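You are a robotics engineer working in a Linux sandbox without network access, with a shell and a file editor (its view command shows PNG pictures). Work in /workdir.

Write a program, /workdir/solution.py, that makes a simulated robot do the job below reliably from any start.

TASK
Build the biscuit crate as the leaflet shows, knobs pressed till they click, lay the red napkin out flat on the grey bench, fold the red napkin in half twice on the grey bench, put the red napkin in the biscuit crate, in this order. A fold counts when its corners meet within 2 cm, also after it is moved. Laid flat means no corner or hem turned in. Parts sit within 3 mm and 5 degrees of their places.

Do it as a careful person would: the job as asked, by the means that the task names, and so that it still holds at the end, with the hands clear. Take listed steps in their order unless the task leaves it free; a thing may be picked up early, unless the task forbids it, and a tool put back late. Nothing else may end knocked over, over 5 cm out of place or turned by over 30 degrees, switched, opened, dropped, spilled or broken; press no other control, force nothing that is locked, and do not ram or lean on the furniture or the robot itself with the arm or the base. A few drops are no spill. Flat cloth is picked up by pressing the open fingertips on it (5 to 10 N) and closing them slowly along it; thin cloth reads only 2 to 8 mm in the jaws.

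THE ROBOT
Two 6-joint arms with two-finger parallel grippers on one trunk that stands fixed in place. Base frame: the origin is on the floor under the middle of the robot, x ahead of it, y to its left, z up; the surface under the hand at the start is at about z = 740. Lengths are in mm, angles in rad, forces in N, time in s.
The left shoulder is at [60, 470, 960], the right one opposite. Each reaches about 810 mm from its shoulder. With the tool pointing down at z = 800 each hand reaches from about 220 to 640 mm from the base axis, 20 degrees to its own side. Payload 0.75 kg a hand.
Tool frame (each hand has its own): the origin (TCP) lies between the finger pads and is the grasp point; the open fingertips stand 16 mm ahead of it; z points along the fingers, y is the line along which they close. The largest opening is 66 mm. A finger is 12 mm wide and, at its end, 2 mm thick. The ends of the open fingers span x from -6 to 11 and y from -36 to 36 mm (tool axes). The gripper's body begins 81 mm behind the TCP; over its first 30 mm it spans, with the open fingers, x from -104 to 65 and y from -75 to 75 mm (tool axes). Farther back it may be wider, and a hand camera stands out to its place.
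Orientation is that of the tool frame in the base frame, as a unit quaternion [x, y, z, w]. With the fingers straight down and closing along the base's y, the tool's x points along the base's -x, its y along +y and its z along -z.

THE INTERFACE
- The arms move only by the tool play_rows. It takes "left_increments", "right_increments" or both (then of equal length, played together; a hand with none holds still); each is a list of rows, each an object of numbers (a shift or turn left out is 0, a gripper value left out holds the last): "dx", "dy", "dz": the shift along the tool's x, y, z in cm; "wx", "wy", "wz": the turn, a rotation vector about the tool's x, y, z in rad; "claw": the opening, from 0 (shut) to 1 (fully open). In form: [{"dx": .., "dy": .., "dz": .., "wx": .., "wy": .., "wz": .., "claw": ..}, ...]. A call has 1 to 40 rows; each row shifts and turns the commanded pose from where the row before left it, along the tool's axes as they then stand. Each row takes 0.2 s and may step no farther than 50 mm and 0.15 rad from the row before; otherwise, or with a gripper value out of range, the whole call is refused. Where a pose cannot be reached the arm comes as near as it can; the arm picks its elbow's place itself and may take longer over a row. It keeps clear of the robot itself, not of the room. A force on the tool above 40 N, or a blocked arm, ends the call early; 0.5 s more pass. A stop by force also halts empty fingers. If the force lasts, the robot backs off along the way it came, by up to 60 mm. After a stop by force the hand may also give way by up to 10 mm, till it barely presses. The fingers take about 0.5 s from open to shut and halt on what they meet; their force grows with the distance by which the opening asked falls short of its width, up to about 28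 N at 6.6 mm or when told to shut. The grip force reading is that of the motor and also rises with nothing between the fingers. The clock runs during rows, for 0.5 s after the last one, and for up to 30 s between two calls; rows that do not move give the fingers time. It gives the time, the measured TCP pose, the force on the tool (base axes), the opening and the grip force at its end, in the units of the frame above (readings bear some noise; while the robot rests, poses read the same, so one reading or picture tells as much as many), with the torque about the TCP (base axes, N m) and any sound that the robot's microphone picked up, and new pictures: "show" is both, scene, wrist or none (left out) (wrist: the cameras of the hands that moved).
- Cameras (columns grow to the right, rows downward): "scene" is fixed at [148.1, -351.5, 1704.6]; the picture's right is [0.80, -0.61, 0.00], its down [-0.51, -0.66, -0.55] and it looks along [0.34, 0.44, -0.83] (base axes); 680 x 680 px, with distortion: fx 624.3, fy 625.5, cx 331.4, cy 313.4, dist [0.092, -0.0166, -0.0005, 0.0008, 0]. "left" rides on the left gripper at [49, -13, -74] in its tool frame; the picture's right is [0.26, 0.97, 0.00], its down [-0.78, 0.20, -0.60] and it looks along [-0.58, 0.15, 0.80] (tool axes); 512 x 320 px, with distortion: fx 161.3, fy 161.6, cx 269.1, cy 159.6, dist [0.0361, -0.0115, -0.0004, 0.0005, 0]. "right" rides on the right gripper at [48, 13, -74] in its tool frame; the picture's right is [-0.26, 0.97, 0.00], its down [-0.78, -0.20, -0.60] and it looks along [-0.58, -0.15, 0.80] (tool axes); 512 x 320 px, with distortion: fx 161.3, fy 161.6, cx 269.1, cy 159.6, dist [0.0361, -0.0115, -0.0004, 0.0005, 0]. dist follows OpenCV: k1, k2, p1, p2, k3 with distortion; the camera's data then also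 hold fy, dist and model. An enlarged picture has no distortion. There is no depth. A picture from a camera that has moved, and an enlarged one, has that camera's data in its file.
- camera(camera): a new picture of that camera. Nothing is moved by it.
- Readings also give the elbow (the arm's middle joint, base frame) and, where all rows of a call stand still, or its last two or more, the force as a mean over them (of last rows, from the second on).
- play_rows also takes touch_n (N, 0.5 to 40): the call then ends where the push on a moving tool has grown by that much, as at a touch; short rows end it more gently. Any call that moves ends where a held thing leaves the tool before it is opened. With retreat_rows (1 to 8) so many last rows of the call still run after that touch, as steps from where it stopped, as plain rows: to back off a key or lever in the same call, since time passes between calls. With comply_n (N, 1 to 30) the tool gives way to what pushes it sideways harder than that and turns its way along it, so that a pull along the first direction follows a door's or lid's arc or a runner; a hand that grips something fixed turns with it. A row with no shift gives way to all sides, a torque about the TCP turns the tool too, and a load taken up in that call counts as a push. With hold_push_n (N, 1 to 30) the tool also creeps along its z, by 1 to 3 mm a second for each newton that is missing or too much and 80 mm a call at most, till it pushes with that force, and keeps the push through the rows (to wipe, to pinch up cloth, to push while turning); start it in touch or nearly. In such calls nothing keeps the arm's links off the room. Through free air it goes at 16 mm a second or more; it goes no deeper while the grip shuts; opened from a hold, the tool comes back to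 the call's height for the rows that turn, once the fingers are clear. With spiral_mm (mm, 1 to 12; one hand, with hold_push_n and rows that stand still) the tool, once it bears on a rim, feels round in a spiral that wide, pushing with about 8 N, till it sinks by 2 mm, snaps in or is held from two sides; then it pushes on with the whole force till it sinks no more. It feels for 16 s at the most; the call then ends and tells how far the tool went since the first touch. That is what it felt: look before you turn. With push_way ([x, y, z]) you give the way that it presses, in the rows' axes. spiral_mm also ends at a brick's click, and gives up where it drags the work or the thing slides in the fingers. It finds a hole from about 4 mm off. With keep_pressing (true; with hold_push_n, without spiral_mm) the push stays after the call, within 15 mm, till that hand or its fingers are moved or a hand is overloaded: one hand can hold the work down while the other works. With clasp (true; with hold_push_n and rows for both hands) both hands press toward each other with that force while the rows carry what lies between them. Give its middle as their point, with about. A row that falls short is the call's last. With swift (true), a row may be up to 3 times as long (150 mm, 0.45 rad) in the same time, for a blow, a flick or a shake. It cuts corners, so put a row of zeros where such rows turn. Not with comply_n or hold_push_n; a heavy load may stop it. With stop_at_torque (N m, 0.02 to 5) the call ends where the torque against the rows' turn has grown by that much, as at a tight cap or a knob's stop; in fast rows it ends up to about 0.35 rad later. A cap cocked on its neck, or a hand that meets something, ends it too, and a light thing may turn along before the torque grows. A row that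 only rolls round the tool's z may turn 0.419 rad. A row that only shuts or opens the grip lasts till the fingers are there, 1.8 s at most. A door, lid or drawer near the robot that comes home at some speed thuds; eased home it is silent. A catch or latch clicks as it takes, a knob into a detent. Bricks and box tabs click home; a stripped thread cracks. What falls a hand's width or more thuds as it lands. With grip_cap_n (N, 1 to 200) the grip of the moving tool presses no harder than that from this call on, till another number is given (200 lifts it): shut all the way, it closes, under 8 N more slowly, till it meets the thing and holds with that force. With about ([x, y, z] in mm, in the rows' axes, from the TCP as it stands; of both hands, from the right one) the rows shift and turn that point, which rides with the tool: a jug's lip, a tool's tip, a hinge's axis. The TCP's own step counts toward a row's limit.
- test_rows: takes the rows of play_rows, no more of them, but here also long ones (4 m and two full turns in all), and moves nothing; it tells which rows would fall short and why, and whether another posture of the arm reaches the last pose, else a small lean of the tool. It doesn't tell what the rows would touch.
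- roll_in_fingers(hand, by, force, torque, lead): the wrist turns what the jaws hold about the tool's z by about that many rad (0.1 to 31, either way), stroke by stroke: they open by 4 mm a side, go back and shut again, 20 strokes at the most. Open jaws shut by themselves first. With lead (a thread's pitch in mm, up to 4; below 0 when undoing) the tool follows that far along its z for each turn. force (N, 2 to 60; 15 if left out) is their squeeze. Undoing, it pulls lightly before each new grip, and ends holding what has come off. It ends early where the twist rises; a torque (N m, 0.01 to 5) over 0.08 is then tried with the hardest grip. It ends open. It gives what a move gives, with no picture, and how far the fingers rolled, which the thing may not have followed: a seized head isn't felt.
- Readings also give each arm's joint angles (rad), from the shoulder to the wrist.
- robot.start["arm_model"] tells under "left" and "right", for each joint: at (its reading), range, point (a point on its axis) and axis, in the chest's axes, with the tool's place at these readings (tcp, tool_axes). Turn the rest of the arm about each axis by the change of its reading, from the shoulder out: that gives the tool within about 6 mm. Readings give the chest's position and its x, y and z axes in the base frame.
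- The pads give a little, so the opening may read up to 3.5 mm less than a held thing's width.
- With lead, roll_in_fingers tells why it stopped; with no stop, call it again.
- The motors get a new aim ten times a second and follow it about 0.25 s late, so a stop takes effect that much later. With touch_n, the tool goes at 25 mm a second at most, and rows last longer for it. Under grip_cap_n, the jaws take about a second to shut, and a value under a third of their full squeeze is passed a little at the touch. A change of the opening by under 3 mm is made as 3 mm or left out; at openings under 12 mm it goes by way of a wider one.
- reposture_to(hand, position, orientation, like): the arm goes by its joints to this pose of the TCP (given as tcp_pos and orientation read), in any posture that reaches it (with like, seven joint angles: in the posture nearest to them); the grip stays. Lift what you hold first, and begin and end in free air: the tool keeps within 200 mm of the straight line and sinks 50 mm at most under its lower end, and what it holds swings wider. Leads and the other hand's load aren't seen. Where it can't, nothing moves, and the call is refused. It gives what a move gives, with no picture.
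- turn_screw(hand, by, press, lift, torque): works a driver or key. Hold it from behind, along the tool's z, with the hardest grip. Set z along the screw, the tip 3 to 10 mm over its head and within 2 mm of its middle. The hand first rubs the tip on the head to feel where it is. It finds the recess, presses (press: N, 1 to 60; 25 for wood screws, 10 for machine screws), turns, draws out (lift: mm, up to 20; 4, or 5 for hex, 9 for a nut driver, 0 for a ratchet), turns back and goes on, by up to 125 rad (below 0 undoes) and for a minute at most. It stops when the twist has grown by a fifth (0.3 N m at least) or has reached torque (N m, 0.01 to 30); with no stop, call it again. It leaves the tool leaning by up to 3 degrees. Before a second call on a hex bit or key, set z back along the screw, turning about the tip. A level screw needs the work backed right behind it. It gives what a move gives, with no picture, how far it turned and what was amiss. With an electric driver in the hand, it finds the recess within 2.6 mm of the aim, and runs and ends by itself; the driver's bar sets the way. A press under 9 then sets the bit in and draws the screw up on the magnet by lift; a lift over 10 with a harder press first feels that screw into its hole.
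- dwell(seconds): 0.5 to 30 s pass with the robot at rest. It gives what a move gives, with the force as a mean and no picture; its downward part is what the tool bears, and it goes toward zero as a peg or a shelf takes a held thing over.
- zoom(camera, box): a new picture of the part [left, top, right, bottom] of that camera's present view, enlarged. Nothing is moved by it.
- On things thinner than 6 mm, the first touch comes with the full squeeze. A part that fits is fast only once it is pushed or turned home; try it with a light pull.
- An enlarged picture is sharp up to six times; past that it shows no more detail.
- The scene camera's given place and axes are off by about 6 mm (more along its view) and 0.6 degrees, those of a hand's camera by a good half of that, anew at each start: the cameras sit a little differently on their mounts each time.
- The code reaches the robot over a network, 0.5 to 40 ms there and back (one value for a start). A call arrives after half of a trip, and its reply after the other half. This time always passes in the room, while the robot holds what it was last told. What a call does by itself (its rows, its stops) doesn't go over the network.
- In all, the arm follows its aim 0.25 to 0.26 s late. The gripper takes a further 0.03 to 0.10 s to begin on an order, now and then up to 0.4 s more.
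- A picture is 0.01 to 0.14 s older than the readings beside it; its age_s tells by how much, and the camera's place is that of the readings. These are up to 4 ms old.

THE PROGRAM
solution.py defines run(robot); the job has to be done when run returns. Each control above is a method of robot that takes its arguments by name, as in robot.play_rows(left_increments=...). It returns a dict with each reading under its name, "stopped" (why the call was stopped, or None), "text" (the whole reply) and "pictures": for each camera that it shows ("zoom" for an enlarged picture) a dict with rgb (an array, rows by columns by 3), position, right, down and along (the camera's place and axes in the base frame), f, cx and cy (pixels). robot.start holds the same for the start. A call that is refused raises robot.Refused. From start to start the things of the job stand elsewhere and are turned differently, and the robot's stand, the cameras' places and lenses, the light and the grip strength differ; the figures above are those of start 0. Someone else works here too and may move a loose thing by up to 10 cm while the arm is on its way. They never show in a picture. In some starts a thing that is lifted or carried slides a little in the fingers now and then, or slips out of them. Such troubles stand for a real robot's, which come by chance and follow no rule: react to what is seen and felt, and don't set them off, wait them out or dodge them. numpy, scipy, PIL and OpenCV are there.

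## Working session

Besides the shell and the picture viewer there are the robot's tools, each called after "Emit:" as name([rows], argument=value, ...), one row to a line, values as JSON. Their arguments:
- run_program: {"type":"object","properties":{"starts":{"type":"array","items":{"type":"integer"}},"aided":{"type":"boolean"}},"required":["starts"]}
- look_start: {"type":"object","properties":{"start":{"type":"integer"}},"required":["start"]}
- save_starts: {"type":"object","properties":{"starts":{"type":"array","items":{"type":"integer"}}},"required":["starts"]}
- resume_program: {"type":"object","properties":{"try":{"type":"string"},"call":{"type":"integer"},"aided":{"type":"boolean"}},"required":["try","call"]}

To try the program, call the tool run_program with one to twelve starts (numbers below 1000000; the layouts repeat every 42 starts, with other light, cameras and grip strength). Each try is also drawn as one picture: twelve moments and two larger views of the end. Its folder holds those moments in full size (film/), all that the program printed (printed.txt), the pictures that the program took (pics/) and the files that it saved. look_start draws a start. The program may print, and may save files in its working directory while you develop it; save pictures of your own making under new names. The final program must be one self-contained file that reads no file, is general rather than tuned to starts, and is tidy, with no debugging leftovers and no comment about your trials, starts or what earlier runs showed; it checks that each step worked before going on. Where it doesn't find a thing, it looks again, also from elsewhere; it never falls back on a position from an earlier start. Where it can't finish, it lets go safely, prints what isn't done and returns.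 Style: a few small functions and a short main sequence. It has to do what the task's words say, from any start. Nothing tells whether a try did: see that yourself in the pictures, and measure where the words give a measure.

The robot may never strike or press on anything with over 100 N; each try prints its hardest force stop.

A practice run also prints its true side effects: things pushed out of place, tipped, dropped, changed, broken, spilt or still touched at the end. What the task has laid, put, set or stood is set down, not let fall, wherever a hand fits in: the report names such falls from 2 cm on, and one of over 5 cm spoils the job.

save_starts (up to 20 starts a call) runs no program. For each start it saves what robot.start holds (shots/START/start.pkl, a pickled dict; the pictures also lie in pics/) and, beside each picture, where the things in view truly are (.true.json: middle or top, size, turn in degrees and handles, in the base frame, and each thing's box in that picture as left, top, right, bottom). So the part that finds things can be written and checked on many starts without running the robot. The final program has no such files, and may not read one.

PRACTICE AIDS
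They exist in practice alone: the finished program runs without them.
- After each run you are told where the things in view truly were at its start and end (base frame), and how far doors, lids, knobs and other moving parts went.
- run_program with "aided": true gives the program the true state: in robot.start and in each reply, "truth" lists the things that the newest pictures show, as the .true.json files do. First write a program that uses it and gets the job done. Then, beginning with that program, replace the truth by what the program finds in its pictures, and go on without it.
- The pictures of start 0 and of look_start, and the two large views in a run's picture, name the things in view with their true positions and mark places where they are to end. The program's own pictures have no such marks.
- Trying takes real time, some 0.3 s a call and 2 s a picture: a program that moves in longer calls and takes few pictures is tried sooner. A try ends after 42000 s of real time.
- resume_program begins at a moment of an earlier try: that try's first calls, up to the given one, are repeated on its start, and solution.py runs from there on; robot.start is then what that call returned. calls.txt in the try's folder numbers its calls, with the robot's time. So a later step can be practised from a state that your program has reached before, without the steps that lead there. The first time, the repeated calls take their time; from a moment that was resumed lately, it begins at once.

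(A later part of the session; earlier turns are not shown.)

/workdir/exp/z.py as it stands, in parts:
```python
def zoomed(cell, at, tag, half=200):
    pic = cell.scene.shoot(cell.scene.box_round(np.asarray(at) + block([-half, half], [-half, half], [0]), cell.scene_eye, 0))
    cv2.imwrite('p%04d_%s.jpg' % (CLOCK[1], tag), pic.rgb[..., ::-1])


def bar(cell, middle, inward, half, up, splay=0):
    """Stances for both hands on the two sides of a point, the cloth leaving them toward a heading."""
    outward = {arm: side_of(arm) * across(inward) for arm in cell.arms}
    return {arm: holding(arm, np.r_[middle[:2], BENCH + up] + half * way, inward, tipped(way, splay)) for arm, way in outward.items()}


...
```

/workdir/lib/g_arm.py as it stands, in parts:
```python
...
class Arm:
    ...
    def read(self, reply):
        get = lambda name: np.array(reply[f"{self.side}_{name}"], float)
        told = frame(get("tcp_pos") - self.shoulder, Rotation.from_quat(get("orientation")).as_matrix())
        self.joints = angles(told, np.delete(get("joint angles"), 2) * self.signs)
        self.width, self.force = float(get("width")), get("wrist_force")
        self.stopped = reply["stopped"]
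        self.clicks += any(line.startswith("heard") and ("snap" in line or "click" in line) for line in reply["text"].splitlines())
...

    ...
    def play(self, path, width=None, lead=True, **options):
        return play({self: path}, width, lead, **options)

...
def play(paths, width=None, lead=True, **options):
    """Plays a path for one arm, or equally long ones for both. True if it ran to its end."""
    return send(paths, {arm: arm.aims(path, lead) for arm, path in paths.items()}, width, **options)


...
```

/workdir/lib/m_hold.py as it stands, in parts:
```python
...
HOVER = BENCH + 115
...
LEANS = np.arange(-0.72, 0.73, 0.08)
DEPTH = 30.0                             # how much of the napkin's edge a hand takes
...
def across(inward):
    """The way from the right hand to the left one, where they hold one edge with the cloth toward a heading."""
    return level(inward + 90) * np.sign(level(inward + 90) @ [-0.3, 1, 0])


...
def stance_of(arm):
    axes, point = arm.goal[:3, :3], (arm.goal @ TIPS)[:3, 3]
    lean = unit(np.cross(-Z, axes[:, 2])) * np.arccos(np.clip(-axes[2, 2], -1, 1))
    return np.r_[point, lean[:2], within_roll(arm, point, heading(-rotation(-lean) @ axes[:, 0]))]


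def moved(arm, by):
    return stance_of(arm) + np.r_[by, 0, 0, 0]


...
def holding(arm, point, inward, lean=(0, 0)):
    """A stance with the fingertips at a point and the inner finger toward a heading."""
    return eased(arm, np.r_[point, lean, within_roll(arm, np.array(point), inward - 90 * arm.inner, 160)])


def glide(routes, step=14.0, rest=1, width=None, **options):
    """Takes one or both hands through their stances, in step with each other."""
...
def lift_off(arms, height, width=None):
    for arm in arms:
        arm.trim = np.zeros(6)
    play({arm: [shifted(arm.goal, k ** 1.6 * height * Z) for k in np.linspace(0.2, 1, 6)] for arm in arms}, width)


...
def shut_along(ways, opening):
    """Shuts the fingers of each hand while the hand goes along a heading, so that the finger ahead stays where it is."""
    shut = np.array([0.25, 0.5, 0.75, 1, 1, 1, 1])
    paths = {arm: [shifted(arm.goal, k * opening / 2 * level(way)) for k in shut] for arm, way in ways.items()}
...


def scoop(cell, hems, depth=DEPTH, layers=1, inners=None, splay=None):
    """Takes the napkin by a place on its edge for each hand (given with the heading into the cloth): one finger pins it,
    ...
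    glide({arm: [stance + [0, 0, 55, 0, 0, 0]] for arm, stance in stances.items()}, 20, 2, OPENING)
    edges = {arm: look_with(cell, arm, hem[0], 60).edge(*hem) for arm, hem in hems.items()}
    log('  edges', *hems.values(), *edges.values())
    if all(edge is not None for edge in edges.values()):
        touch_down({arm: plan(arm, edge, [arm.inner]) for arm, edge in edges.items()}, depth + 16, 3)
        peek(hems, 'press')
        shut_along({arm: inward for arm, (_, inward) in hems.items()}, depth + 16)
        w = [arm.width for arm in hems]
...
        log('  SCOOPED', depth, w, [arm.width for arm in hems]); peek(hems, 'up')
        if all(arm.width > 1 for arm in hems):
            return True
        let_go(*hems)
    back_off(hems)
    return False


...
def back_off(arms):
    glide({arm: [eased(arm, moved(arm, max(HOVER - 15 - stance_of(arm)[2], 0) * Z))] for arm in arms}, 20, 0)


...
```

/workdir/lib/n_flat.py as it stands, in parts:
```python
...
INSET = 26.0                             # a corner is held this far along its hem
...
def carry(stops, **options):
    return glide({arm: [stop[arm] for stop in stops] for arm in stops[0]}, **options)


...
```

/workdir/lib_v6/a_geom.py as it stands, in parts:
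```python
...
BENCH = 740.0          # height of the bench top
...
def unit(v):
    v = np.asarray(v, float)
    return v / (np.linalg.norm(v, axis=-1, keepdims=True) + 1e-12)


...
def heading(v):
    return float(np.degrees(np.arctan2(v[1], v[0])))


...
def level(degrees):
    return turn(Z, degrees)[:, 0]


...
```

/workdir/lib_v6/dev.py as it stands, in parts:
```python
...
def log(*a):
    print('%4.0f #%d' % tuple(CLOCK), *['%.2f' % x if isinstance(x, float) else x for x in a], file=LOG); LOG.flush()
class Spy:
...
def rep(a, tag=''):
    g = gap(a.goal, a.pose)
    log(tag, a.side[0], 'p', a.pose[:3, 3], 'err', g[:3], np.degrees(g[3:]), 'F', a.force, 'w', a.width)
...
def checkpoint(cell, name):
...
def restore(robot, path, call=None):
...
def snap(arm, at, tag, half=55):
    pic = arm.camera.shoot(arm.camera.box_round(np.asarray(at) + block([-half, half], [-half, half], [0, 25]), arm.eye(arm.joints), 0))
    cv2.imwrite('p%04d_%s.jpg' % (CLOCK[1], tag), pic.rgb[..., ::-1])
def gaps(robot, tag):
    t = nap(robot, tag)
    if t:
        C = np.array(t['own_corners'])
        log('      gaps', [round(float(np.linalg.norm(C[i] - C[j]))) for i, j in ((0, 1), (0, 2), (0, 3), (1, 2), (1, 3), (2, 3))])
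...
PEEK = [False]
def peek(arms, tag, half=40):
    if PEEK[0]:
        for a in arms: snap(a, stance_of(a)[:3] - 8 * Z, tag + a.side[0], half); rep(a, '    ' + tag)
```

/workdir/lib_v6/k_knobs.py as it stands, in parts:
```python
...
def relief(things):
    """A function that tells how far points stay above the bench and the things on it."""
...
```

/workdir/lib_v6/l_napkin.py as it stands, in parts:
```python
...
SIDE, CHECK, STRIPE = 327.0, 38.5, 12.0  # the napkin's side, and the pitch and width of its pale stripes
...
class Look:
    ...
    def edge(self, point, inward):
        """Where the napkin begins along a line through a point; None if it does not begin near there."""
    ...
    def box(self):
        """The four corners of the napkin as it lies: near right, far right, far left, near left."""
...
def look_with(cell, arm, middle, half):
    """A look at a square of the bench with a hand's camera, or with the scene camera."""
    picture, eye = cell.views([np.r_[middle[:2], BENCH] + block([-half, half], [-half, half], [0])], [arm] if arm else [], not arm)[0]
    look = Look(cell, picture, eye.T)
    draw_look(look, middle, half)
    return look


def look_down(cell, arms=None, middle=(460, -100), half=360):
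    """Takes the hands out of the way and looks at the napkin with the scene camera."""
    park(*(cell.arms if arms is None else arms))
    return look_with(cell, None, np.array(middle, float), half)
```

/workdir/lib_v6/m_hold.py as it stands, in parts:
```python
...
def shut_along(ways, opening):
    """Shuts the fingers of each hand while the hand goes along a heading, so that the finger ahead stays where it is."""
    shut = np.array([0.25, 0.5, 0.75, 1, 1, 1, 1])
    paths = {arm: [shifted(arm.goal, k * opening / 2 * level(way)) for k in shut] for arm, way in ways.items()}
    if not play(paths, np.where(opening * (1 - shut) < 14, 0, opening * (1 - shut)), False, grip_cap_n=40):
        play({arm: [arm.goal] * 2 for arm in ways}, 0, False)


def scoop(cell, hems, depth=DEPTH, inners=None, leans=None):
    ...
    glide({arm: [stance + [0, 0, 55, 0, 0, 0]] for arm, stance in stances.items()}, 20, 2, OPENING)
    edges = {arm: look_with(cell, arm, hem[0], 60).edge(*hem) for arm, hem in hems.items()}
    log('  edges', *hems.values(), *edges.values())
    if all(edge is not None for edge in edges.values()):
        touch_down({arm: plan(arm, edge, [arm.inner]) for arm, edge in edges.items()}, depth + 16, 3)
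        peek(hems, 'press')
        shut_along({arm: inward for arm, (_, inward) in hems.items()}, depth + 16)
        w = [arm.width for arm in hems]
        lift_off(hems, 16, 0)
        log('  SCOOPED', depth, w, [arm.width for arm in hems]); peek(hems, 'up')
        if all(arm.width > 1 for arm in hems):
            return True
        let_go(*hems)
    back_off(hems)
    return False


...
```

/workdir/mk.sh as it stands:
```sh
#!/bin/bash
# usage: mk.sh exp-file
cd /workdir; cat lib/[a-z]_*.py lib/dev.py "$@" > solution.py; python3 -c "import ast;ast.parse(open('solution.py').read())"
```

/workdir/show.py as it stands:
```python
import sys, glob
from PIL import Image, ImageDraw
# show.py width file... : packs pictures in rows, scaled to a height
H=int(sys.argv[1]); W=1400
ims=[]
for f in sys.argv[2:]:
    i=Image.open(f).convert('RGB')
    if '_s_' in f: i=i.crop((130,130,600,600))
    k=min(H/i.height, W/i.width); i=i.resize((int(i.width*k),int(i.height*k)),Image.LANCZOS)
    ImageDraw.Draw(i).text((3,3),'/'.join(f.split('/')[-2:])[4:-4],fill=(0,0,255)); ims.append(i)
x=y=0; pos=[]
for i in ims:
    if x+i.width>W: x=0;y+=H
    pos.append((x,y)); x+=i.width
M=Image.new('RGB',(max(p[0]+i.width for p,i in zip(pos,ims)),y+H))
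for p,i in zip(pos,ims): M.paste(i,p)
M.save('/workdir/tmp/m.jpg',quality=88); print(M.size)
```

Emit:
resume_program(try="050_start3", call=456, aided=true)

```text
start 3: the program ran to its end; ended at 662 s after 11 calls; force stops 0; side effects: none; picture: runs/053_start3/film.png
truly, at the start (base frame, mm): crate base middle [493.0, 64.0, 779.0], turned -78.0 degrees; green fir side middle [475.0, 405.0, 773.0], turned 0.0 degrees; red star side middle [475.0, 370.0, 773.0], turned 0.0 degrees; cream arched side middle [475.0, 335.0, 784.0], turned 0.0 degrees; green fir side middle [475.0, 300.0, 773.0], turned 0.0 degrees; handle rail middle [475.0, 486.0, 781.0], turned 0.0 degrees; handle rail middle [475.0, 443.0, 781.0], turned 0.0 degrees; red corner knob middle [303.0, 489.0, 759.0], turned -78.0 degrees; red corner knob middle [277.0, 421.0, 752.0], turned 149.0 degrees; red corner knob middle [320.0, 347.0, 759.0], turned -102.0 degrees; red corner knob middle [268.0, 248.0, 750.0], turned -119.0 degrees; red napkin middle [428.0, -245.0, 756.0], its own corners [[388.0, -284.0, 741.0], [329.0, -239.0, 754.0], [415.0, -145.0, 741.0], [532.0, -329.0, 741.0]], 35% lying open; grey bench top [645.0, 30.0, 740.0], turned 90.0 degrees; biscuit crate top [493.0, 64.0, 749.0], turned -78.0 degrees; crate parts board middle [450.0, 390.0, 750.0], turned -90.0 degrees
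truly, at the end (base frame, mm): crate base middle [366.0, -367.0, 779.0], turned -87.0 degrees; green fir side middle [475.0, 405.0, 773.0], turned 0.0 degrees; red star side middle [475.0, 370.0, 773.0], turned 0.0 degrees; cream arched side middle [475.0, 335.0, 784.0], turned 0.0 degrees; green fir side middle [475.0, 300.0, 773.0], turned 0.0 degrees; handle rail middle [475.0, 486.0, 781.0], turned 0.0 degrees; handle rail middle [475.0, 443.0, 781.0], turned 0.0 degrees; red corner knob middle [303.0, 489.0, 759.0], turned -78.0 degrees; red corner knob middle [277.0, 421.0, 752.0], turned 149.0 degrees; red corner knob middle [320.0, 347.0, 759.0], turned -102.0 degrees; red napkin middle [439.0, -60.0, 744.0], its own corners [[279.0, -137.0, 741.0], [607.0, -120.0, 741.0], [579.0, -122.0, 764.0], [286.0, -145.0, 748.0]], 47% lying open; grey bench top [645.0, 30.0, 740.0], turned 90.0 degrees; biscuit crate top [366.0, -367.0, 749.0], turned -87.0 degrees
```

```bash
cd /workdir; for d in runs/05[123]_start3; do grep -v '  open' $d/log.txt | cut -c1-150; done; python3 show.py 260 runs/05[123]_start3/p0*.jpg
```

```text
 657 #459    NAP before [[280, -139, 741], [606, -120, 741], [588, -104, 790], [289, -107, 795]] 0.46 809.00
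 657 #459       gaps [327, 314, 63, 55, 322, 299]
 658 #461    NAP open [[279, -139, 741], [607, -120, 741], [586, -124, 753], [287, -152, 748]] 0.47 772.00
 658 #461       gaps [329, 308, 17, 25, 322, 300]
 660 #465    NAP off [[279, -139, 741], [607, -120, 741], [586, -124, 753], [287, -152, 748]] 0.47 772.00
 660 #465       gaps [329, 308, 17, 25, 322, 300]
 658 #459    NAP before [[280, -139, 741], [606, -120, 741], [584, -91, 804], [288, -94, 810]] 0.46 819.00
 658 #459       gaps [327, 314, 83, 73, 326, 296]
 659 #461    NAP open [[280, -139, 741], [607, -120, 741], [595, -95, 759], [301, -151, 745]] 0.46 765.00
 659 #461       gaps [328, 319, 25, 33, 308, 300]
 660 #465    NAP off [[280, -139, 741], [607, -120, 741], [595, -95, 759], [301, -151, 745]] 0.46 765.00
 660 #465       gaps [328, 319, 25, 33, 308, 300]
 656 #459    NAP before [[280, -137, 741], [606, -120, 741], [588, -109, 780], [289, -108, 772]] 0.46 785.00
 656 #459       gaps [326, 312, 43, 44, 319, 299]
 658 #461    NAP open [[279, -137, 741], [607, -120, 741], [579, -122, 764], [286, -145, 748]] 0.47 764.00
 658 #461       gaps [328, 301, 13, 36, 322, 294]
 660 #465    NAP off [[279, -137, 741], [607, -120, 741], [579, -122, 764], [286, -145, 748]] 0.47 764.00
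 660 #465       gaps [328, 301, 13, 36, 322, 294]
(1092, 780)
```

View /workdir/tmp/m.jpg

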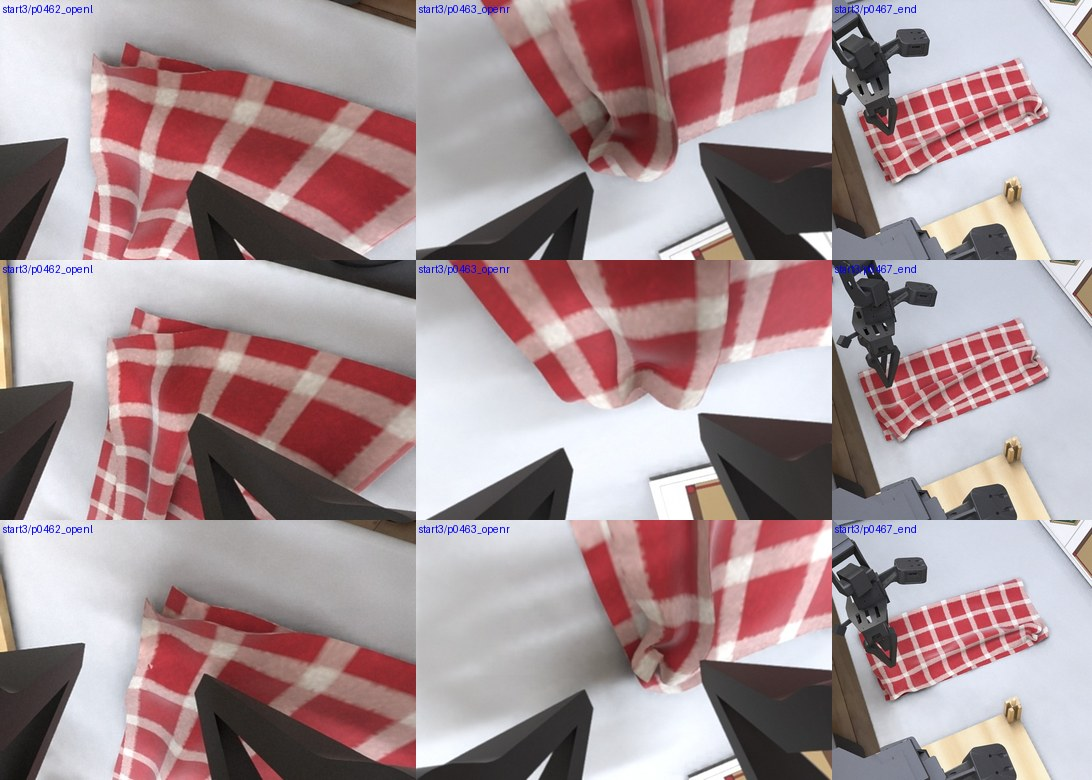

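```bash
cd /workdir && python3 - <<'E'
p='lib/m_hold.py'; s=open(p).read()
s=s.replace('''    if not play(paths, np.where(opening * (1 - shut) < 14, 0, opening * (1 - shut)), False, grip_cap_n=40):
        play({arm: [arm.goal] * 2 for arm in ways}, 0, False)''','''    if not play(paths, np.where(opening * (1 - shut) < 14, SHUT[0], opening * (1 - shut)), False, grip_cap_n=SHUT[1]):
        play({arm: [arm.goal] * 2 for arm in ways}, SHUT[0], False)''')
s=s.replace("lift_off(hems, 16, 0)","lift_off(hems, 16, SHUT[0])")
s=s.replace("LEANS = np","SHUT = [0, 40]\nLEANS = np",1)
open(p,'w').write(s)
p='lib/g_arm.py'; s=open(p).read()
s=s.replace('        self.torque = get("torque")','        self.torque = get("torque"); self.squeeze = float(get("grasp_force"))')
open(p,'w').write(s)
E
cat > exp/r2.py <<'E'


def run(robot):
    robot = Spy(robot)
    cell = restore(robot, '/workdir/runs/039_start3/flat.pkl'); L, R = cell.arms
    cell.room_over = relief(cell.things)
    for shut, cap in ((2.6, 200), (1.5, 200), (0, 3), (2.6, 3), (0, 40)):
        SHUT[:] = shut, cap
        look = look_down(cell, None, (440, 0), 260); gaps(robot, 'flat')
        C = look.box(); way = unit(C[3] - C[0])
        if not scoop(cell, {L: (C[3] - INSET * way, heading(way) - 90), R: (C[0] + INSET * way, heading(way) - 90)}, DEPTH, 1, {L: 1, R: 1}): continue
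        log('TRIAL', shut, cap, L.squeeze, R.squeeze); gaps(robot, 'scooped')
        glide({a: [moved(a, 100 * Z + 40 * X), moved(a, 10 * Z)] for a in cell.arms}); gaps(robot, 'back'); log(L.width, R.width)
        PEEK[0] = True
        for a, b in ((L, R), (R, L)): snap(a, stance_of(b)[:3], 'side' + b.side[0], 35)
        play({a: [a.goal] * 3 for a in cell.arms}, 50); gaps(robot, 'open')
        peek(cell.arms, 'open'); PEEK[0] = False
        back_off(cell.arms)
E
./mk.sh exp/z.py exp/r2.py
```

```text
(no output)
```

Emit:
resume_program(try="039_start3", call=426, aided=true)

```text
start 3: the program ran to its end; ended at 750 s after 118 calls; force stops 0; side effects: none; picture: runs/054_start3/film.png
truly, at the start (base frame, mm): crate base middle [493.0, 64.0, 779.0], turned -78.0 degrees; green fir side middle [475.0, 405.0, 773.0], turned 0.0 degrees; red star side middle [475.0, 370.0, 773.0], turned 0.0 degrees; cream arched side middle [475.0, 335.0, 784.0], turned 0.0 degrees; green fir side middle [475.0, 300.0, 773.0], turned 0.0 degrees; handle rail middle [475.0, 486.0, 781.0], turned 0.0 degrees; handle rail middle [475.0, 443.0, 781.0], turned 0.0 degrees; red corner knob middle [303.0, 489.0, 759.0], turned -78.0 degrees; red corner knob middle [277.0, 421.0, 752.0], turned 149.0 degrees; red corner knob middle [320.0, 347.0, 759.0], turned -102.0 degrees; red corner knob middle [268.0, 248.0, 750.0], turned -119.0 degrees; red napkin middle [428.0, -245.0, 756.0], its own corners [[388.0, -284.0, 741.0], [329.0, -239.0, 754.0], [415.0, -145.0, 741.0], [532.0, -329.0, 741.0]], 35% lying open; grey bench top [645.0, 30.0, 740.0], turned 90.0 degrees; biscuit crate top [493.0, 64.0, 749.0], turned -78.0 degrees; crate parts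 board middle [450.0, 390.0, 750.0], turned -90.0 degrees
truly, at the end (base frame, mm): crate base middle [366.0, -367.0, 779.0], turned -87.0 degrees; green fir side middle [475.0, 405.0, 773.0], turned 0.0 degrees; red star side middle [475.0, 370.0, 773.0], turned 0.0 degrees; cream arched side middle [475.0, 335.0, 784.0], turned 0.0 degrees; green fir side middle [475.0, 300.0, 773.0], turned 0.0 degrees; handle rail middle [475.0, 486.0, 781.0], turned 0.0 degrees; handle rail middle [475.0, 443.0, 781.0], turned 0.0 degrees; red corner knob middle [303.0, 489.0, 759.0], turned -78.0 degrees; red corner knob middle [277.0, 421.0, 752.0], turned 149.0 degrees; red corner knob middle [320.0, 347.0, 759.0], turned -102.0 degrees; red corner knob middle [268.0, 248.0, 750.0], turned -119.0 degrees; red napkin middle [417.0, 7.0, 741.0], its own corners [[574.0, 177.0, 742.0], [579.0, -147.0, 751.0], [259.0, -160.0, 742.0], [244.0, 165.0, 742.0]], 98% lying open; grey bench top [645.0, 30.0, 740.0], turned 90.0 degrees; crate parts board middle [450.0, 390.0, 750.0], turned -90.0 degrees
```

```bash
cd /workdir; d=$(ls -d runs/*|tail -1); grep -v -e '  open' -e plan -e edges -e gaps $d/log.txt | cut -c1-150; python3 show.py 210 $d/p0*.jpg
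```

```text
   0 #428    NAP flat [[580, 178, 742], [585, -145, 751], [268, -159, 741], [257, 164, 741]] 0.96 751.00
 632 #440   SCOOPED 30.00 [2.5, 2.5] [2.9, 2.9]
 632 #440 TRIAL 2.60 200 0.00 0.30
 632 #441    NAP scooped [[575, 177, 742], [579, -147, 751], [300, -157, 757], [285, 157, 771]] 0.90 777.00
 636 #443    NAP back [[574, 177, 742], [579, -147, 751], [300, -157, 768], [285, 157, 781]] 0.91 787.00
 636 #443 2.90 2.90
 638 #447    NAP open [[574, 177, 742], [579, -147, 751], [259, -160, 742], [274, 144, 784]] 0.97 784.00
 643 #454    NAP flat [[574, 177, 742], [579, -147, 751], [259, -160, 742], [244, 165, 742]] 0.98 751.00
 660 #466   SCOOPED 30.00 [1.6, 2.5] [1.6, 2.5]
 660 #466 TRIAL 1.50 200 0.00 0.10
 660 #467    NAP scooped [[574, 177, 742], [579, -147, 751], [259, -160, 742], [244, 165, 742]] 0.98 751.00
 664 #469    NAP back [[574, 177, 742], [579, -147, 751], [259, -160, 742], [244, 165, 742]] 0.98 751.00
 664 #469 1.60 2.50
 666 #473    NAP open [[574, 177, 742], [579, -147, 751], [259, -160, 742], [244, 165, 742]] 0.98 751.00
 671 #480    NAP flat [[574, 177, 742], [579, -147, 751], [259, -160, 742], [244, 165, 742]] 0.98 751.00
 688 #492   SCOOPED 30.00 [17.8, 18.3] [0.0, 0.3]
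 699 #501    NAP flat [[574, 177, 742], [579, -147, 751], [259, -160, 742], [244, 165, 742]] 0.98 751.00
 715 #513   SCOOPED 30.00 [17.2, 17.2] [1.9, 1.9]
 715 #513 TRIAL 2.60 3 0.10 0.00
 715 #514    NAP scooped [[574, 177, 742], [579, -147, 751], [259, -160, 742], [244, 165, 742]] 0.98 751.00
 719 #516    NAP back [[574, 177, 742], [579, -147, 751], [259, -160, 742], [244, 165, 742]] 0.98 751.00
 719 #516 1.90 1.90
 721 #520    NAP open [[574, 177, 742], [579, -147, 751], [259, -160, 742], [244, 165, 742]] 0.98 751.00
 727 #527    NAP flat [[574, 177, 742], [579, -147, 751], [259, -160, 742], [244, 165, 742]] 0.98 751.00
 744 #539   SCOOPED 30.00 [0.0, 0.0] [0.0, 0.0]
(1344, 630)
```

View /workdir/tmp/m.jpg

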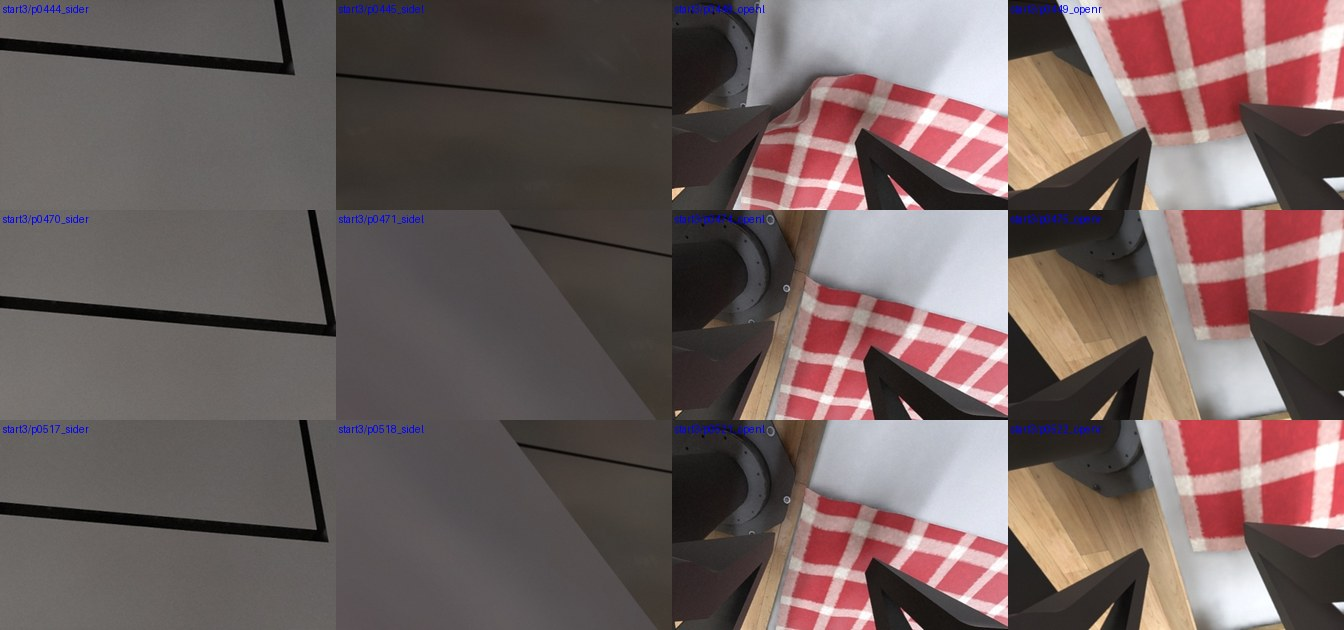

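```bash
cd /workdir && cat > exp/r3.py <<'E'


def run(robot):
    robot = Spy(robot)
    cell = restore(robot, '/workdir/runs/039_start3/flat.pkl'); L, R = cell.arms
    cell.room_over = relief(cell.things)
    SHUT[:] = 2.6, 200
    look = look_down(cell, None, (440, 0), 260); gaps(robot, 'flat')
    C = look.box(); way = unit(C[3] - C[0]); inward = heading(way) - 90
    if not scoop(cell, {L: (C[3] - INSET * way, inward), R: (C[0] + INSET * way, inward)}, DEPTH, 1, {L: 1, R: 1}): return
    gaps(robot, 'scooped')
    end = (C[1] + C[2]) / 2
    at = lambda *stops: [bar(cell, end - back * level(inward), inward, 135, up) for back, up in stops]
    carry(at((260, 70), (165, 135), (95, 110), (55, 60), (40, 30)), step=12, rest=2); gaps(robot, 'over'); log(L.width, R.width)
    PEEK[0] = True; peek(cell.arms, 'over')
    play({a: [a.goal] * 3 for a in cell.arms}, 60); gaps(robot, 'open')
    peek(cell.arms, 'open'); PEEK[0] = False
    back_off(cell.arms); look = look_down(cell, None, (440, 0), 260); gaps(robot, 'end')
    zoomed(cell, look.points.mean(0), 'fold1')
E
./mk.sh exp/z.py exp/r3.py
```

```text
(no output)
```

Emit:
resume_program(try="039_start3", call=426, aided=true)

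```text
start 3: the program ran to its end; ended at 647 s after 29 calls; force stops 0; side effects: none; picture: runs/055_start3/film.png
truly, at the start (base frame, mm): crate base middle [493.0, 64.0, 779.0], turned -78.0 degrees; green fir side middle [475.0, 405.0, 773.0], turned 0.0 degrees; red star side middle [475.0, 370.0, 773.0], turned 0.0 degrees; cream arched side middle [475.0, 335.0, 784.0], turned 0.0 degrees; green fir side middle [475.0, 300.0, 773.0], turned 0.0 degrees; handle rail middle [475.0, 486.0, 781.0], turned 0.0 degrees; handle rail middle [475.0, 443.0, 781.0], turned 0.0 degrees; red corner knob middle [303.0, 489.0, 759.0], turned -78.0 degrees; red corner knob middle [277.0, 421.0, 752.0], turned 149.0 degrees; red corner knob middle [320.0, 347.0, 759.0], turned -102.0 degrees; red corner knob middle [268.0, 248.0, 750.0], turned -119.0 degrees; red napkin middle [428.0, -245.0, 756.0], its own corners [[388.0, -284.0, 741.0], [329.0, -239.0, 754.0], [415.0, -145.0, 741.0], [532.0, -329.0, 741.0]], 35% lying open; grey bench top [645.0, 30.0, 740.0], turned 90.0 degrees; biscuit crate top [493.0, 64.0, 749.0], turned -78.0 degrees; crate parts board middle [450.0, 390.0, 750.0], turned -90.0 degrees
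truly, at the end (base frame, mm): crate base middle [366.0, -367.0, 779.0], turned -87.0 degrees; green fir side middle [475.0, 405.0, 773.0], turned 0.0 degrees; red star side middle [475.0, 370.0, 773.0], turned 0.0 degrees; cream arched side middle [475.0, 335.0, 784.0], turned 0.0 degrees; green fir side middle [475.0, 300.0, 773.0], turned 0.0 degrees; handle rail middle [475.0, 486.0, 781.0], turned 0.0 degrees; handle rail middle [475.0, 443.0, 781.0], turned 0.0 degrees; red corner knob middle [303.0, 489.0, 759.0], turned -78.0 degrees; red corner knob middle [277.0, 421.0, 752.0], turned 149.0 degrees; red corner knob middle [320.0, 347.0, 759.0], turned -102.0 degrees; red corner knob middle [268.0, 248.0, 750.0], turned -119.0 degrees; red napkin middle [507.0, 11.0, 742.0], its own corners [[576.0, 177.0, 741.0], [582.0, -149.0, 751.0], [588.0, -144.0, 753.0], [580.0, 182.0, 750.0]], 51% lying open; grey bench top [645.0, 30.0, 740.0], turned 90.0 degrees; crate parts board middle [450.0, 390.0, 750.0], turned -90.0 degrees
```

```bash
cd /workdir; d=$(ls -d runs/*|tail -1); grep -v -e '  open' -e plan -e edges $d/log.txt | cut -c1-150; python3 show.py 250 $d/p0*.jpg
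```

```text
   0 #428    NAP flat [[580, 178, 742], [585, -145, 751], [268, -159, 741], [257, 164, 741]] 0.96 751.00
   0 #428       gaps [323, 459, 323, 317, 451, 323]
 632 #440   SCOOPED 30.00 [2.5, 2.7] [2.7, 2.4]
 632 #441    NAP scooped [[576, 177, 742], [579, -148, 751], [302, -157, 758], [286, 157, 770]] 0.90 777.00
 632 #441       gaps [325, 432, 292, 277, 423, 315]
 639 #443    NAP over [[576, 177, 742], [579, -147, 751], [556, -140, 767], [538, 167, 777]] 0.50 785.00
 639 #443       gaps [324, 319, 53, 29, 318, 308]
 639 #443 2.50 2.20
 639 #444     over l p [541.6 147.2 784.3] err [ 0.   0.8 -1.8] [-0.  -0.  -0.1] F [ 2.1 -1.8  3.2] w 2.50
 639 #445     over r p [ 553.  -127.2  782.8] err [-0.5 -0.1 -2.3] [ 0.   0.4 -0.2] F [-0.1  1.   3.7] w 2.20
 641 #447    NAP open [[576, 177, 741], [582, -149, 751], [588, -144, 753], [580, 182, 750]] 0.51 754.00
 641 #447       gaps [326, 321, 11, 8, 331, 326]
 647 #454    NAP end [[576, 177, 741], [582, -149, 751], [588, -144, 753], [580, 182, 750]] 0.51 754.00
 647 #454       gaps [326, 321, 11, 8, 331, 326]
(1200, 500)
```

View /workdir/tmp/m.jpg

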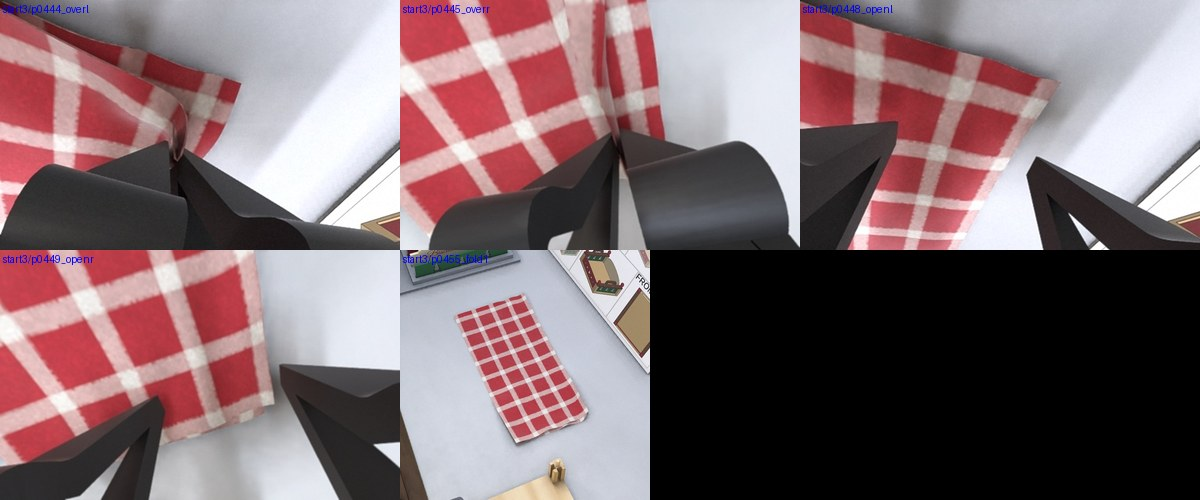

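```bash
cd /workdir && cat > exp/r4.py <<'E'


def run(robot):
    robot = Spy(robot)
    cell = restore(robot, '/workdir/runs/039_start3/flat.pkl', 455); L, R = cell.arms
    cell.room_over = relief(cell.things)
    SHUT[:] = 4.2, 200
    look = look_with(cell, None, np.array([440., 0]), 260); gaps(robot, 'strip')
    C = look.box(); log(C.ravel()); inward = heading(C[0] + C[1] - C[2] - C[3])
    start, end = 0.55 * C[2] + 0.45 * C[3], 0.55 * C[1] + 0.45 * C[0]
    PEEK[0] = True
    if not scoop(cell, {L: (start, inward)}, 34, 2): return
    gaps(robot, 'scooped')
    at = lambda *stops: [{L: holding(L, np.r_[end[:2], BENCH + up] - back * level(inward), inward)} for back, up in stops]
    carry(at((260, 70), (165, 130)), step=12); gaps(robot, 'top'); zoomed(cell, look.points.mean(0), 'top')
    carry(at((95, 108), (57, 62), (42, 34)), step=12, rest=2); gaps(robot, 'over'); log(L.width, stance_of(L))
    peek([L], 'over'); zoomed(cell, look.points.mean(0), 'over')
    play({L: [L.goal] * 3}, 60); gaps(robot, 'open')
    peek([L], 'open'); PEEK[0] = False
    back_off([L]); look = look_down(cell, None, (480, -50), 200); gaps(robot, 'end')
    zoomed(cell, look.points.mean(0), 'fold2', 120)
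    checkpoint(cell, 'fold2')
E
./mk.sh exp/z.py exp/r4.py
```

```text
(no output)
```

Emit:
resume_program(try="055_start3", call=455, aided=true)

```text
start 3: the program ran to its end; ended at 676 s after 31 calls; force stops 0; side effects: none; picture: runs/056_start3/film.png
truly, at the start (base frame, mm): crate base middle [493.0, 64.0, 779.0], turned -78.0 degrees; green fir side middle [475.0, 405.0, 773.0], turned 0.0 degrees; red star side middle [475.0, 370.0, 773.0], turned 0.0 degrees; cream arched side middle [475.0, 335.0, 784.0], turned 0.0 degrees; green fir side middle [475.0, 300.0, 773.0], turned 0.0 degrees; handle rail middle [475.0, 486.0, 781.0], turned 0.0 degrees; handle rail middle [475.0, 443.0, 781.0], turned 0.0 degrees; red corner knob middle [303.0, 489.0, 759.0], turned -78.0 degrees; red corner knob middle [277.0, 421.0, 752.0], turned 149.0 degrees; red corner knob middle [320.0, 347.0, 759.0], turned -102.0 degrees; red corner knob middle [268.0, 248.0, 750.0], turned -119.0 degrees; red napkin middle [428.0, -245.0, 756.0], its own corners [[388.0, -284.0, 741.0], [329.0, -239.0, 754.0], [415.0, -145.0, 741.0], [532.0, -329.0, 741.0]], 35% lying open; grey bench top [645.0, 30.0, 740.0], turned 90.0 degrees; biscuit crate top [493.0, 64.0, 749.0], turned -78.0 degrees; crate parts board middle [450.0, 390.0, 750.0], turned -90.0 degrees
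truly, at the end (base frame, mm): crate base middle [366.0, -367.0, 779.0], turned -87.0 degrees; green fir side middle [475.0, 405.0, 773.0], turned 0.0 degrees; red star side middle [475.0, 370.0, 773.0], turned 0.0 degrees; cream arched side middle [475.0, 335.0, 784.0], turned 0.0 degrees; green fir side middle [475.0, 300.0, 773.0], turned 0.0 degrees; handle rail middle [475.0, 486.0, 781.0], turned 0.0 degrees; handle rail middle [475.0, 443.0, 781.0], turned 0.0 degrees; red corner knob middle [303.0, 489.0, 759.0], turned -78.0 degrees; red corner knob middle [277.0, 421.0, 752.0], turned 149.0 degrees; red corner knob middle [320.0, 347.0, 759.0], turned -102.0 degrees; red corner knob middle [268.0, 248.0, 750.0], turned -119.0 degrees; red napkin middle [511.0, -66.0, 746.0], its own corners [[574.0, -135.0, 746.0], [582.0, -143.0, 750.0], [590.0, -136.0, 750.0], [554.0, -157.0, 745.0]], 26% lying open; grey bench top [645.0, 30.0, 740.0], turned 90.0 degrees; crate parts board middle [450.0, 390.0, 750.0], turned -90.0 degrees
```

```bash
cd /workdir; d=$(ls -d runs/*|tail -1); grep -v -e '  open' -e edges $d/log.txt | cut -c1-150; python3 show.py 250 $d/p0*.jpg
```

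```text
 648 #458    NAP strip [[576, 177, 741], [582, -149, 751], [588, -144, 753], [580, 182, 750]] 0.51 754.00
 648 #458       gaps [326, 321, 11, 8, 331, 326]
 648 #458 [ 430.9 -159.5  741.   593.2 -154.7  741.   581.   184.5  741.   415.7  180.6  741. ]
 648 #458   plan left 0.06 [507.  172.8 742.   -0.    0.    2.3] -1
 652 #461   plan left 0.06 [507.1 170.3 742.   -0.    0.    2.3] -1
 658 #466     press l p [509.9 169.3 755.5] err [-0.9 -1.5  0.1] [-0.2 -0.1 -0.2] F [-10.2   6.6   9.9] w 49.90
 662 #468   SCOOPED 34 [4.2] [4.5]
 662 #469     up l p [512.8 144.8 773.6] err [ 1.  -1.   2.1] [-0.3 -0.4 -0.2] F [ 9.7 -6.7 -5.3] w 4.50
 662 #470    NAP scooped [[556, 168, 774], [581, -142, 751], [588, -136, 752], [560, 167, 775]] 0.46 788.00
 662 #470       gaps [312, 306, 4, 9, 311, 305]
 666 #472    NAP top [[572, 0, 871], [581, -142, 751], [588, -136, 752], [554, -19, 872]] 0.32 890.00
 666 #472       gaps [186, 181, 26, 9, 175, 171]
 670 #475    NAP over [[572, -132, 767], [582, -143, 750], [590, -136, 750], [545, -146, 761]] 0.26 784.00
 670 #475       gaps [23, 25, 31, 11, 39, 47]
 670 #475 4.50 [ 518.5 -114.9  774.    -0.7   -0.6    2.3]
 670 #476     over l p [ 512.7 -103.1  781.2] err [-1.3  1.1 -4.4] [0.5 0.4 0.1] F [-10.9  15.8   5.8] w 4.50
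 671 #479    NAP open [[572, -135, 752], [582, -143, 750], [590, -136, 750], [547, -152, 748]] 0.26 781.00
 671 #479       gaps [13, 18, 30, 11, 36, 46]
 676 #485    NAP end [[574, -135, 746], [582, -143, 750], [590, -136, 750], [554, -157, 745]] 0.26 776.00
 676 #485       gaps [12, 17, 30, 11, 32, 42]
 676 #486 CHECKPOINT fold2
(1300, 500)
```

View /workdir/tmp/m.jpg

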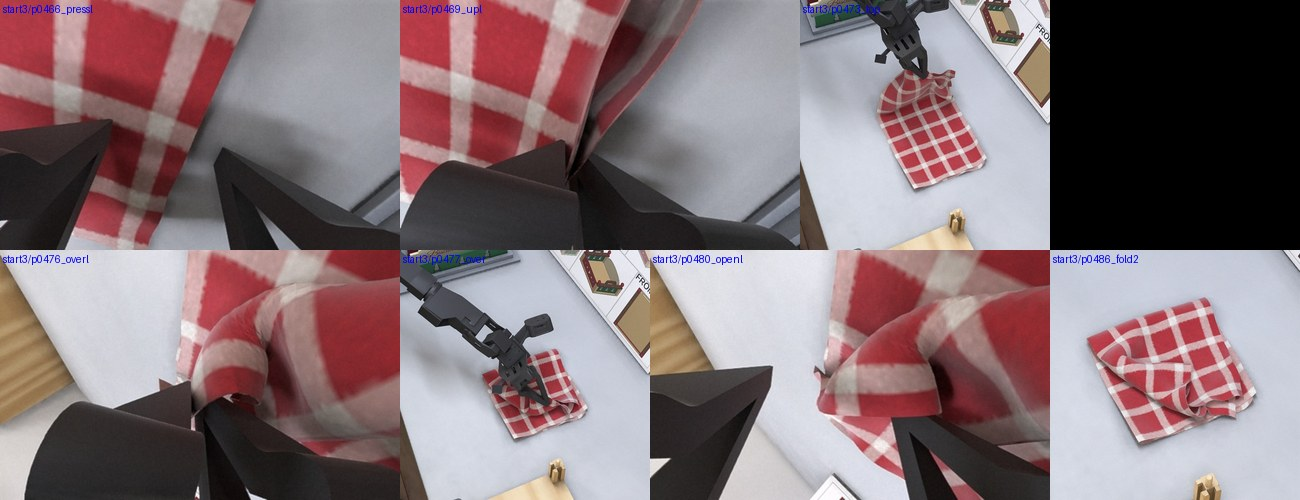

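```bash
cd /workdir && cat > exp/z2.py <<'E'


def corner_near(cell, guess, inward, outward):
    """The corner of the napkin near a point, as any of the cameras sees it; the point itself if none does."""
    for arm in (cell.left, None, cell.right):
        look = look_with(cell, arm, guess + 20 * level(inward) - 15 * outward, 75)
        end = look.edge(guess - 22 * outward, inward)
        side = None if end is None else look.edge(end + 22 * outward + 25 * level(inward), heading(-outward))
        log('  corner', arm and arm.side, guess, end, side)
        if side is not None:
            return side - 25 * level(inward)
    return guess


def take_end(cell, left, right, inset, layers, inners, splay=None):
    way = unit(left - right)
    hems = {cell.left: (left - inset * way, heading(way) - 90), cell.right: (right + inset * way, heading(way) - 90)}
    return scoop(cell, hems, DEPTH + 2 * (layers - 1), layers, inners, splay)


def release(cell):
    gaps(cell.robot, 'over'); [rep(a, '  over') for a in cell.arms]; peek(cell.arms, 'over')
    play({a: [a.goal] * 3 for a in cell.arms}, 60); gaps(cell.robot, 'open'); peek(cell.arms, 'open')
    back_off(cell.arms)


def fold_one(cell, look):
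    L, R = cell.arms
    C = look.box(); log('corners', C.ravel())
    SHUT[:] = 2.4, 200
    if not take_end(cell, C[3], C[0], INSET, 1, {L: 1, R: 1}): return False
    gaps(cell.robot, 'scooped')
    half, start, middle, inward = SIDE / 2 - INSET - 2, heading(C[3] - C[0]) - 90, np.array([432, -135, BENCH + 1]), 90
    at = lambda *stops: [bar(cell, middle + along * level(inward), inward, half, up) for along, up in stops]
    carry([bar(cell, (C[3] + C[0]) / 2 + along * level(start), start, half, up) for along, up in ((70, 110), (160, 290))]
          + at((40, 325), (-25, 320)), step=20, rest=5)
    gaps(cell.robot, 'hang')
    carry(at((-20, 285), (55, 255), (140, 205), (200, 145)), step=12, rest=2)
    gaps(cell.robot, 'half')
    left, right = (corner_near(cell, middle + side * SIDE / 2 * across(inward), inward, side * across(inward)) for side in (1, -1))
    middle, inward = (left + right) / 2, heading(left - right) - 90
    log('  end', left, right, inward)
    carry(at((155, 145), (100, 110), (62, 60), (45, 28)), step=10, rest=2)
    release(cell)
    return True


def fold_two(cell, look):
    L, R = cell.arms
    C = look.box(); log('corners', C.ravel())
    SHUT[:] = 4.2, 200
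    if not take_end(cell, C[3], C[0], 28, 2, {L: -1, R: 1}, 0.33): return False
    gaps(cell.robot, 'scooped')
    half, inward = np.linalg.norm(C[3] - C[0]) / 2 - 29, heading(C[1] - C[0])
    end = C[1] + (half + 29) * across(inward)
    carry([bar(cell, end - back * level(inward), inward, half, up, 0.33) for back, up in ((260, 70), (165, 130), (95, 108), (57, 62), (43, 34))], step=12, rest=2)
    release(cell)
    return True
E
cat > exp/z3.py <<'E'


def run(robot):
    robot = Spy(robot)
    cell = restore(robot, '/workdir/runs/039_start3/flat.pkl'); L, R = cell.arms
    cell.room_over = relief(cell.things)
    look = look_down(cell, None, (440, 0), 260); gaps(robot, 'flat')
    fold_one(cell, look)
    look = look_down(cell, None, (440, -50), 260); gaps(robot, 'fold1'); zoomed(cell, look.points.mean(0), 'fold1')
    checkpoint(cell, 'fold1')
    PEEK[0] = True
    fold_two(cell, look)
    look = look_down(cell, None, (480, -50), 200); gaps(robot, 'fold2'); zoomed(cell, look.points.mean(0), 'fold2', 120)
    checkpoint(cell, 'fold2')
E
./mk.sh exp/z.py exp/z2.py exp/z3.py
```

```text
(no output)
```

Emit:
resume_program(try="039_start3", call=426, aided=true)

```text
start 3: the program ran to its end; ended at 693 s after 65 calls; force stops 0; side effects: none; picture: runs/057_start3/film.png
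truly, at the start (base frame, mm): crate base middle [493.0, 64.0, 779.0], turned -78.0 degrees; green fir side middle [475.0, 405.0, 773.0], turned 0.0 degrees; red star side middle [475.0, 370.0, 773.0], turned 0.0 degrees; cream arched side middle [475.0, 335.0, 784.0], turned 0.0 degrees; green fir side middle [475.0, 300.0, 773.0], turned 0.0 degrees; handle rail middle [475.0, 486.0, 781.0], turned 0.0 degrees; handle rail middle [475.0, 443.0, 781.0], turned 0.0 degrees; red corner knob middle [303.0, 489.0, 759.0], turned -78.0 degrees; red corner knob middle [277.0, 421.0, 752.0], turned 149.0 degrees; red corner knob middle [320.0, 347.0, 759.0], turned -102.0 degrees; red corner knob middle [268.0, 248.0, 750.0], turned -119.0 degrees; red napkin middle [428.0, -245.0, 756.0], its own corners [[388.0, -284.0, 741.0], [329.0, -239.0, 754.0], [415.0, -145.0, 741.0], [532.0, -329.0, 741.0]], 35% lying open; grey bench top [645.0, 30.0, 740.0], turned 90.0 degrees; biscuit crate top [493.0, 64.0, 749.0], turned -78.0 degrees; crate parts board middle [450.0, 390.0, 750.0], turned -90.0 degrees
truly, at the end (base frame, mm): crate base middle [366.0, -367.0, 779.0], turned -87.0 degrees; green fir side middle [475.0, 405.0, 773.0], turned 0.0 degrees; red star side middle [475.0, 370.0, 773.0], turned 0.0 degrees; cream arched side middle [475.0, 335.0, 784.0], turned 0.0 degrees; green fir side middle [475.0, 300.0, 773.0], turned 0.0 degrees; handle rail middle [475.0, 486.0, 781.0], turned 0.0 degrees; handle rail middle [475.0, 443.0, 781.0], turned 0.0 degrees; red corner knob middle [303.0, 489.0, 759.0], turned -78.0 degrees; red corner knob middle [277.0, 421.0, 752.0], turned 149.0 degrees; red corner knob middle [320.0, 347.0, 759.0], turned -102.0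 degrees; red corner knob middle [268.0, 248.0, 750.0], turned -119.0 degrees; red napkin middle [523.0, -55.0, 746.0], its own corners [[601.0, -124.0, 748.0], [612.0, -120.0, 741.0], [581.0, -132.0, 742.0], [610.0, -93.0, 763.0]], 27% lying open; grey bench top [645.0, 30.0, 740.0], turned 90.0 degrees; crate parts board middle [450.0, 390.0, 750.0], turned -90.0 degrees
```

```bash
cd /workdir; d=$(ls -d runs/*|tail -1); grep -v -e '  open' -e edges -e plan -e '  press' -e '   up' -e '   over' $d/log.txt | cut -c1-150; python3 show.py 220 $d/p0*.jpg
```

```text
   0 #428    NAP flat [[580, 178, 742], [585, -145, 751], [268, -159, 741], [257, 164, 741]] 0.96 751.00
   0 #428       gaps [323, 459, 323, 317, 451, 323]
   0 #428 corners [ 269.7 -165.1  741.   596.  -150.3  741.   584.   181.4  741.   254.5  162.5  741. ]
 632 #440   SCOOPED 30.00 [2.4, 2.2] [2.4, 2.2]
 632 #441    NAP scooped [[576, 176, 742], [578, -148, 751], [302, -157, 759], [280, 155, 754]] 0.89 774.00
 632 #441       gaps [324, 432, 297, 276, 425, 313]
 641 #444    NAP hang [[283, -172, 741], [605, -156, 770], [586, -162, 1068], [278, -171, 1051]] 0.09 1082.00
 641 #444       gaps [324, 446, 310, 299, 431, 309]
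 648 #446    NAP half [[286, -159, 742], [611, -127, 741], [586, 60, 891], [283, 56, 877]] 0.67 903.00
 648 #446       gaps [327, 400, 254, 241, 399, 303]
 648 #447   corner left [ 268.5 -135.   741. ] None None
 648 #448   corner None [ 268.5 -135.   741. ] None None
 648 #449   corner right [ 268.5 -135.   741. ] None None
 648 #450   corner left [ 595.5 -135.   741. ] [ 573.5 -138.5  741. ] [ 595.  -113.5  741. ]
 648 #450   end [ 268.5 -135.   741. ] [ 595.  -138.5  741. ] 89.39
 654 #452    NAP over [[286, -159, 742], [611, -125, 741], [588, -95, 773], [282, -97, 756]] 0.51 788.00
 654 #452       gaps [327, 310, 64, 50, 331, 306]
 655 #454    NAP open [[286, -159, 742], [612, -125, 741], [581, -135, 744], [273, -121, 741]] 0.51 760.00
 655 #454       gaps [328, 296, 40, 33, 339, 308]
 661 #459    NAP fold1 [[286, -159, 742], [612, -125, 741], [581, -135, 744], [273, -121, 741]] 0.51 760.00
 661 #459       gaps [328, 296, 40, 33, 339, 308]
 661 #460 CHECKPOINT fold1
 661 #460 corners [ 282.9 -160.9  741.   607.9 -134.4  741.   605.2   29.9  741.   264.9   26.2  741. ]
 678 #474   SCOOPED 32.00 [3.8, 4.5] [4.0, 4.6]
 678 #477    NAP scooped [[315, -144, 770], [604, -121, 741], [575, -130, 743], [295, -110, 742]] 0.47 776.00
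 678 #477       gaps [291, 262, 48, 30, 309, 281]
 685 #479    NAP over [[558, -124, 783], [609, -119, 741], [581, -130, 742], [538, -94, 764]] 0.25 790.00
 685 #479       gaps [66, 47, 41, 30, 79, 60]
 687 #483    NAP open [[601, -124, 748], [612, -120, 741], [581, -132, 742], [610, -93, 763]] 0.27 768.00
 687 #483       gaps [14, 22, 36, 33, 35, 53]
 693 #490    NAP fold2 [[601, -124, 748], [612, -120, 741], [581, -132, 742], [610, -93, 763]] 0.27 768.00
 693 #490       gaps [14, 22, 36, 33, 35, 53]
 693 #491 CHECKPOINT fold2
(1276, 660)
```

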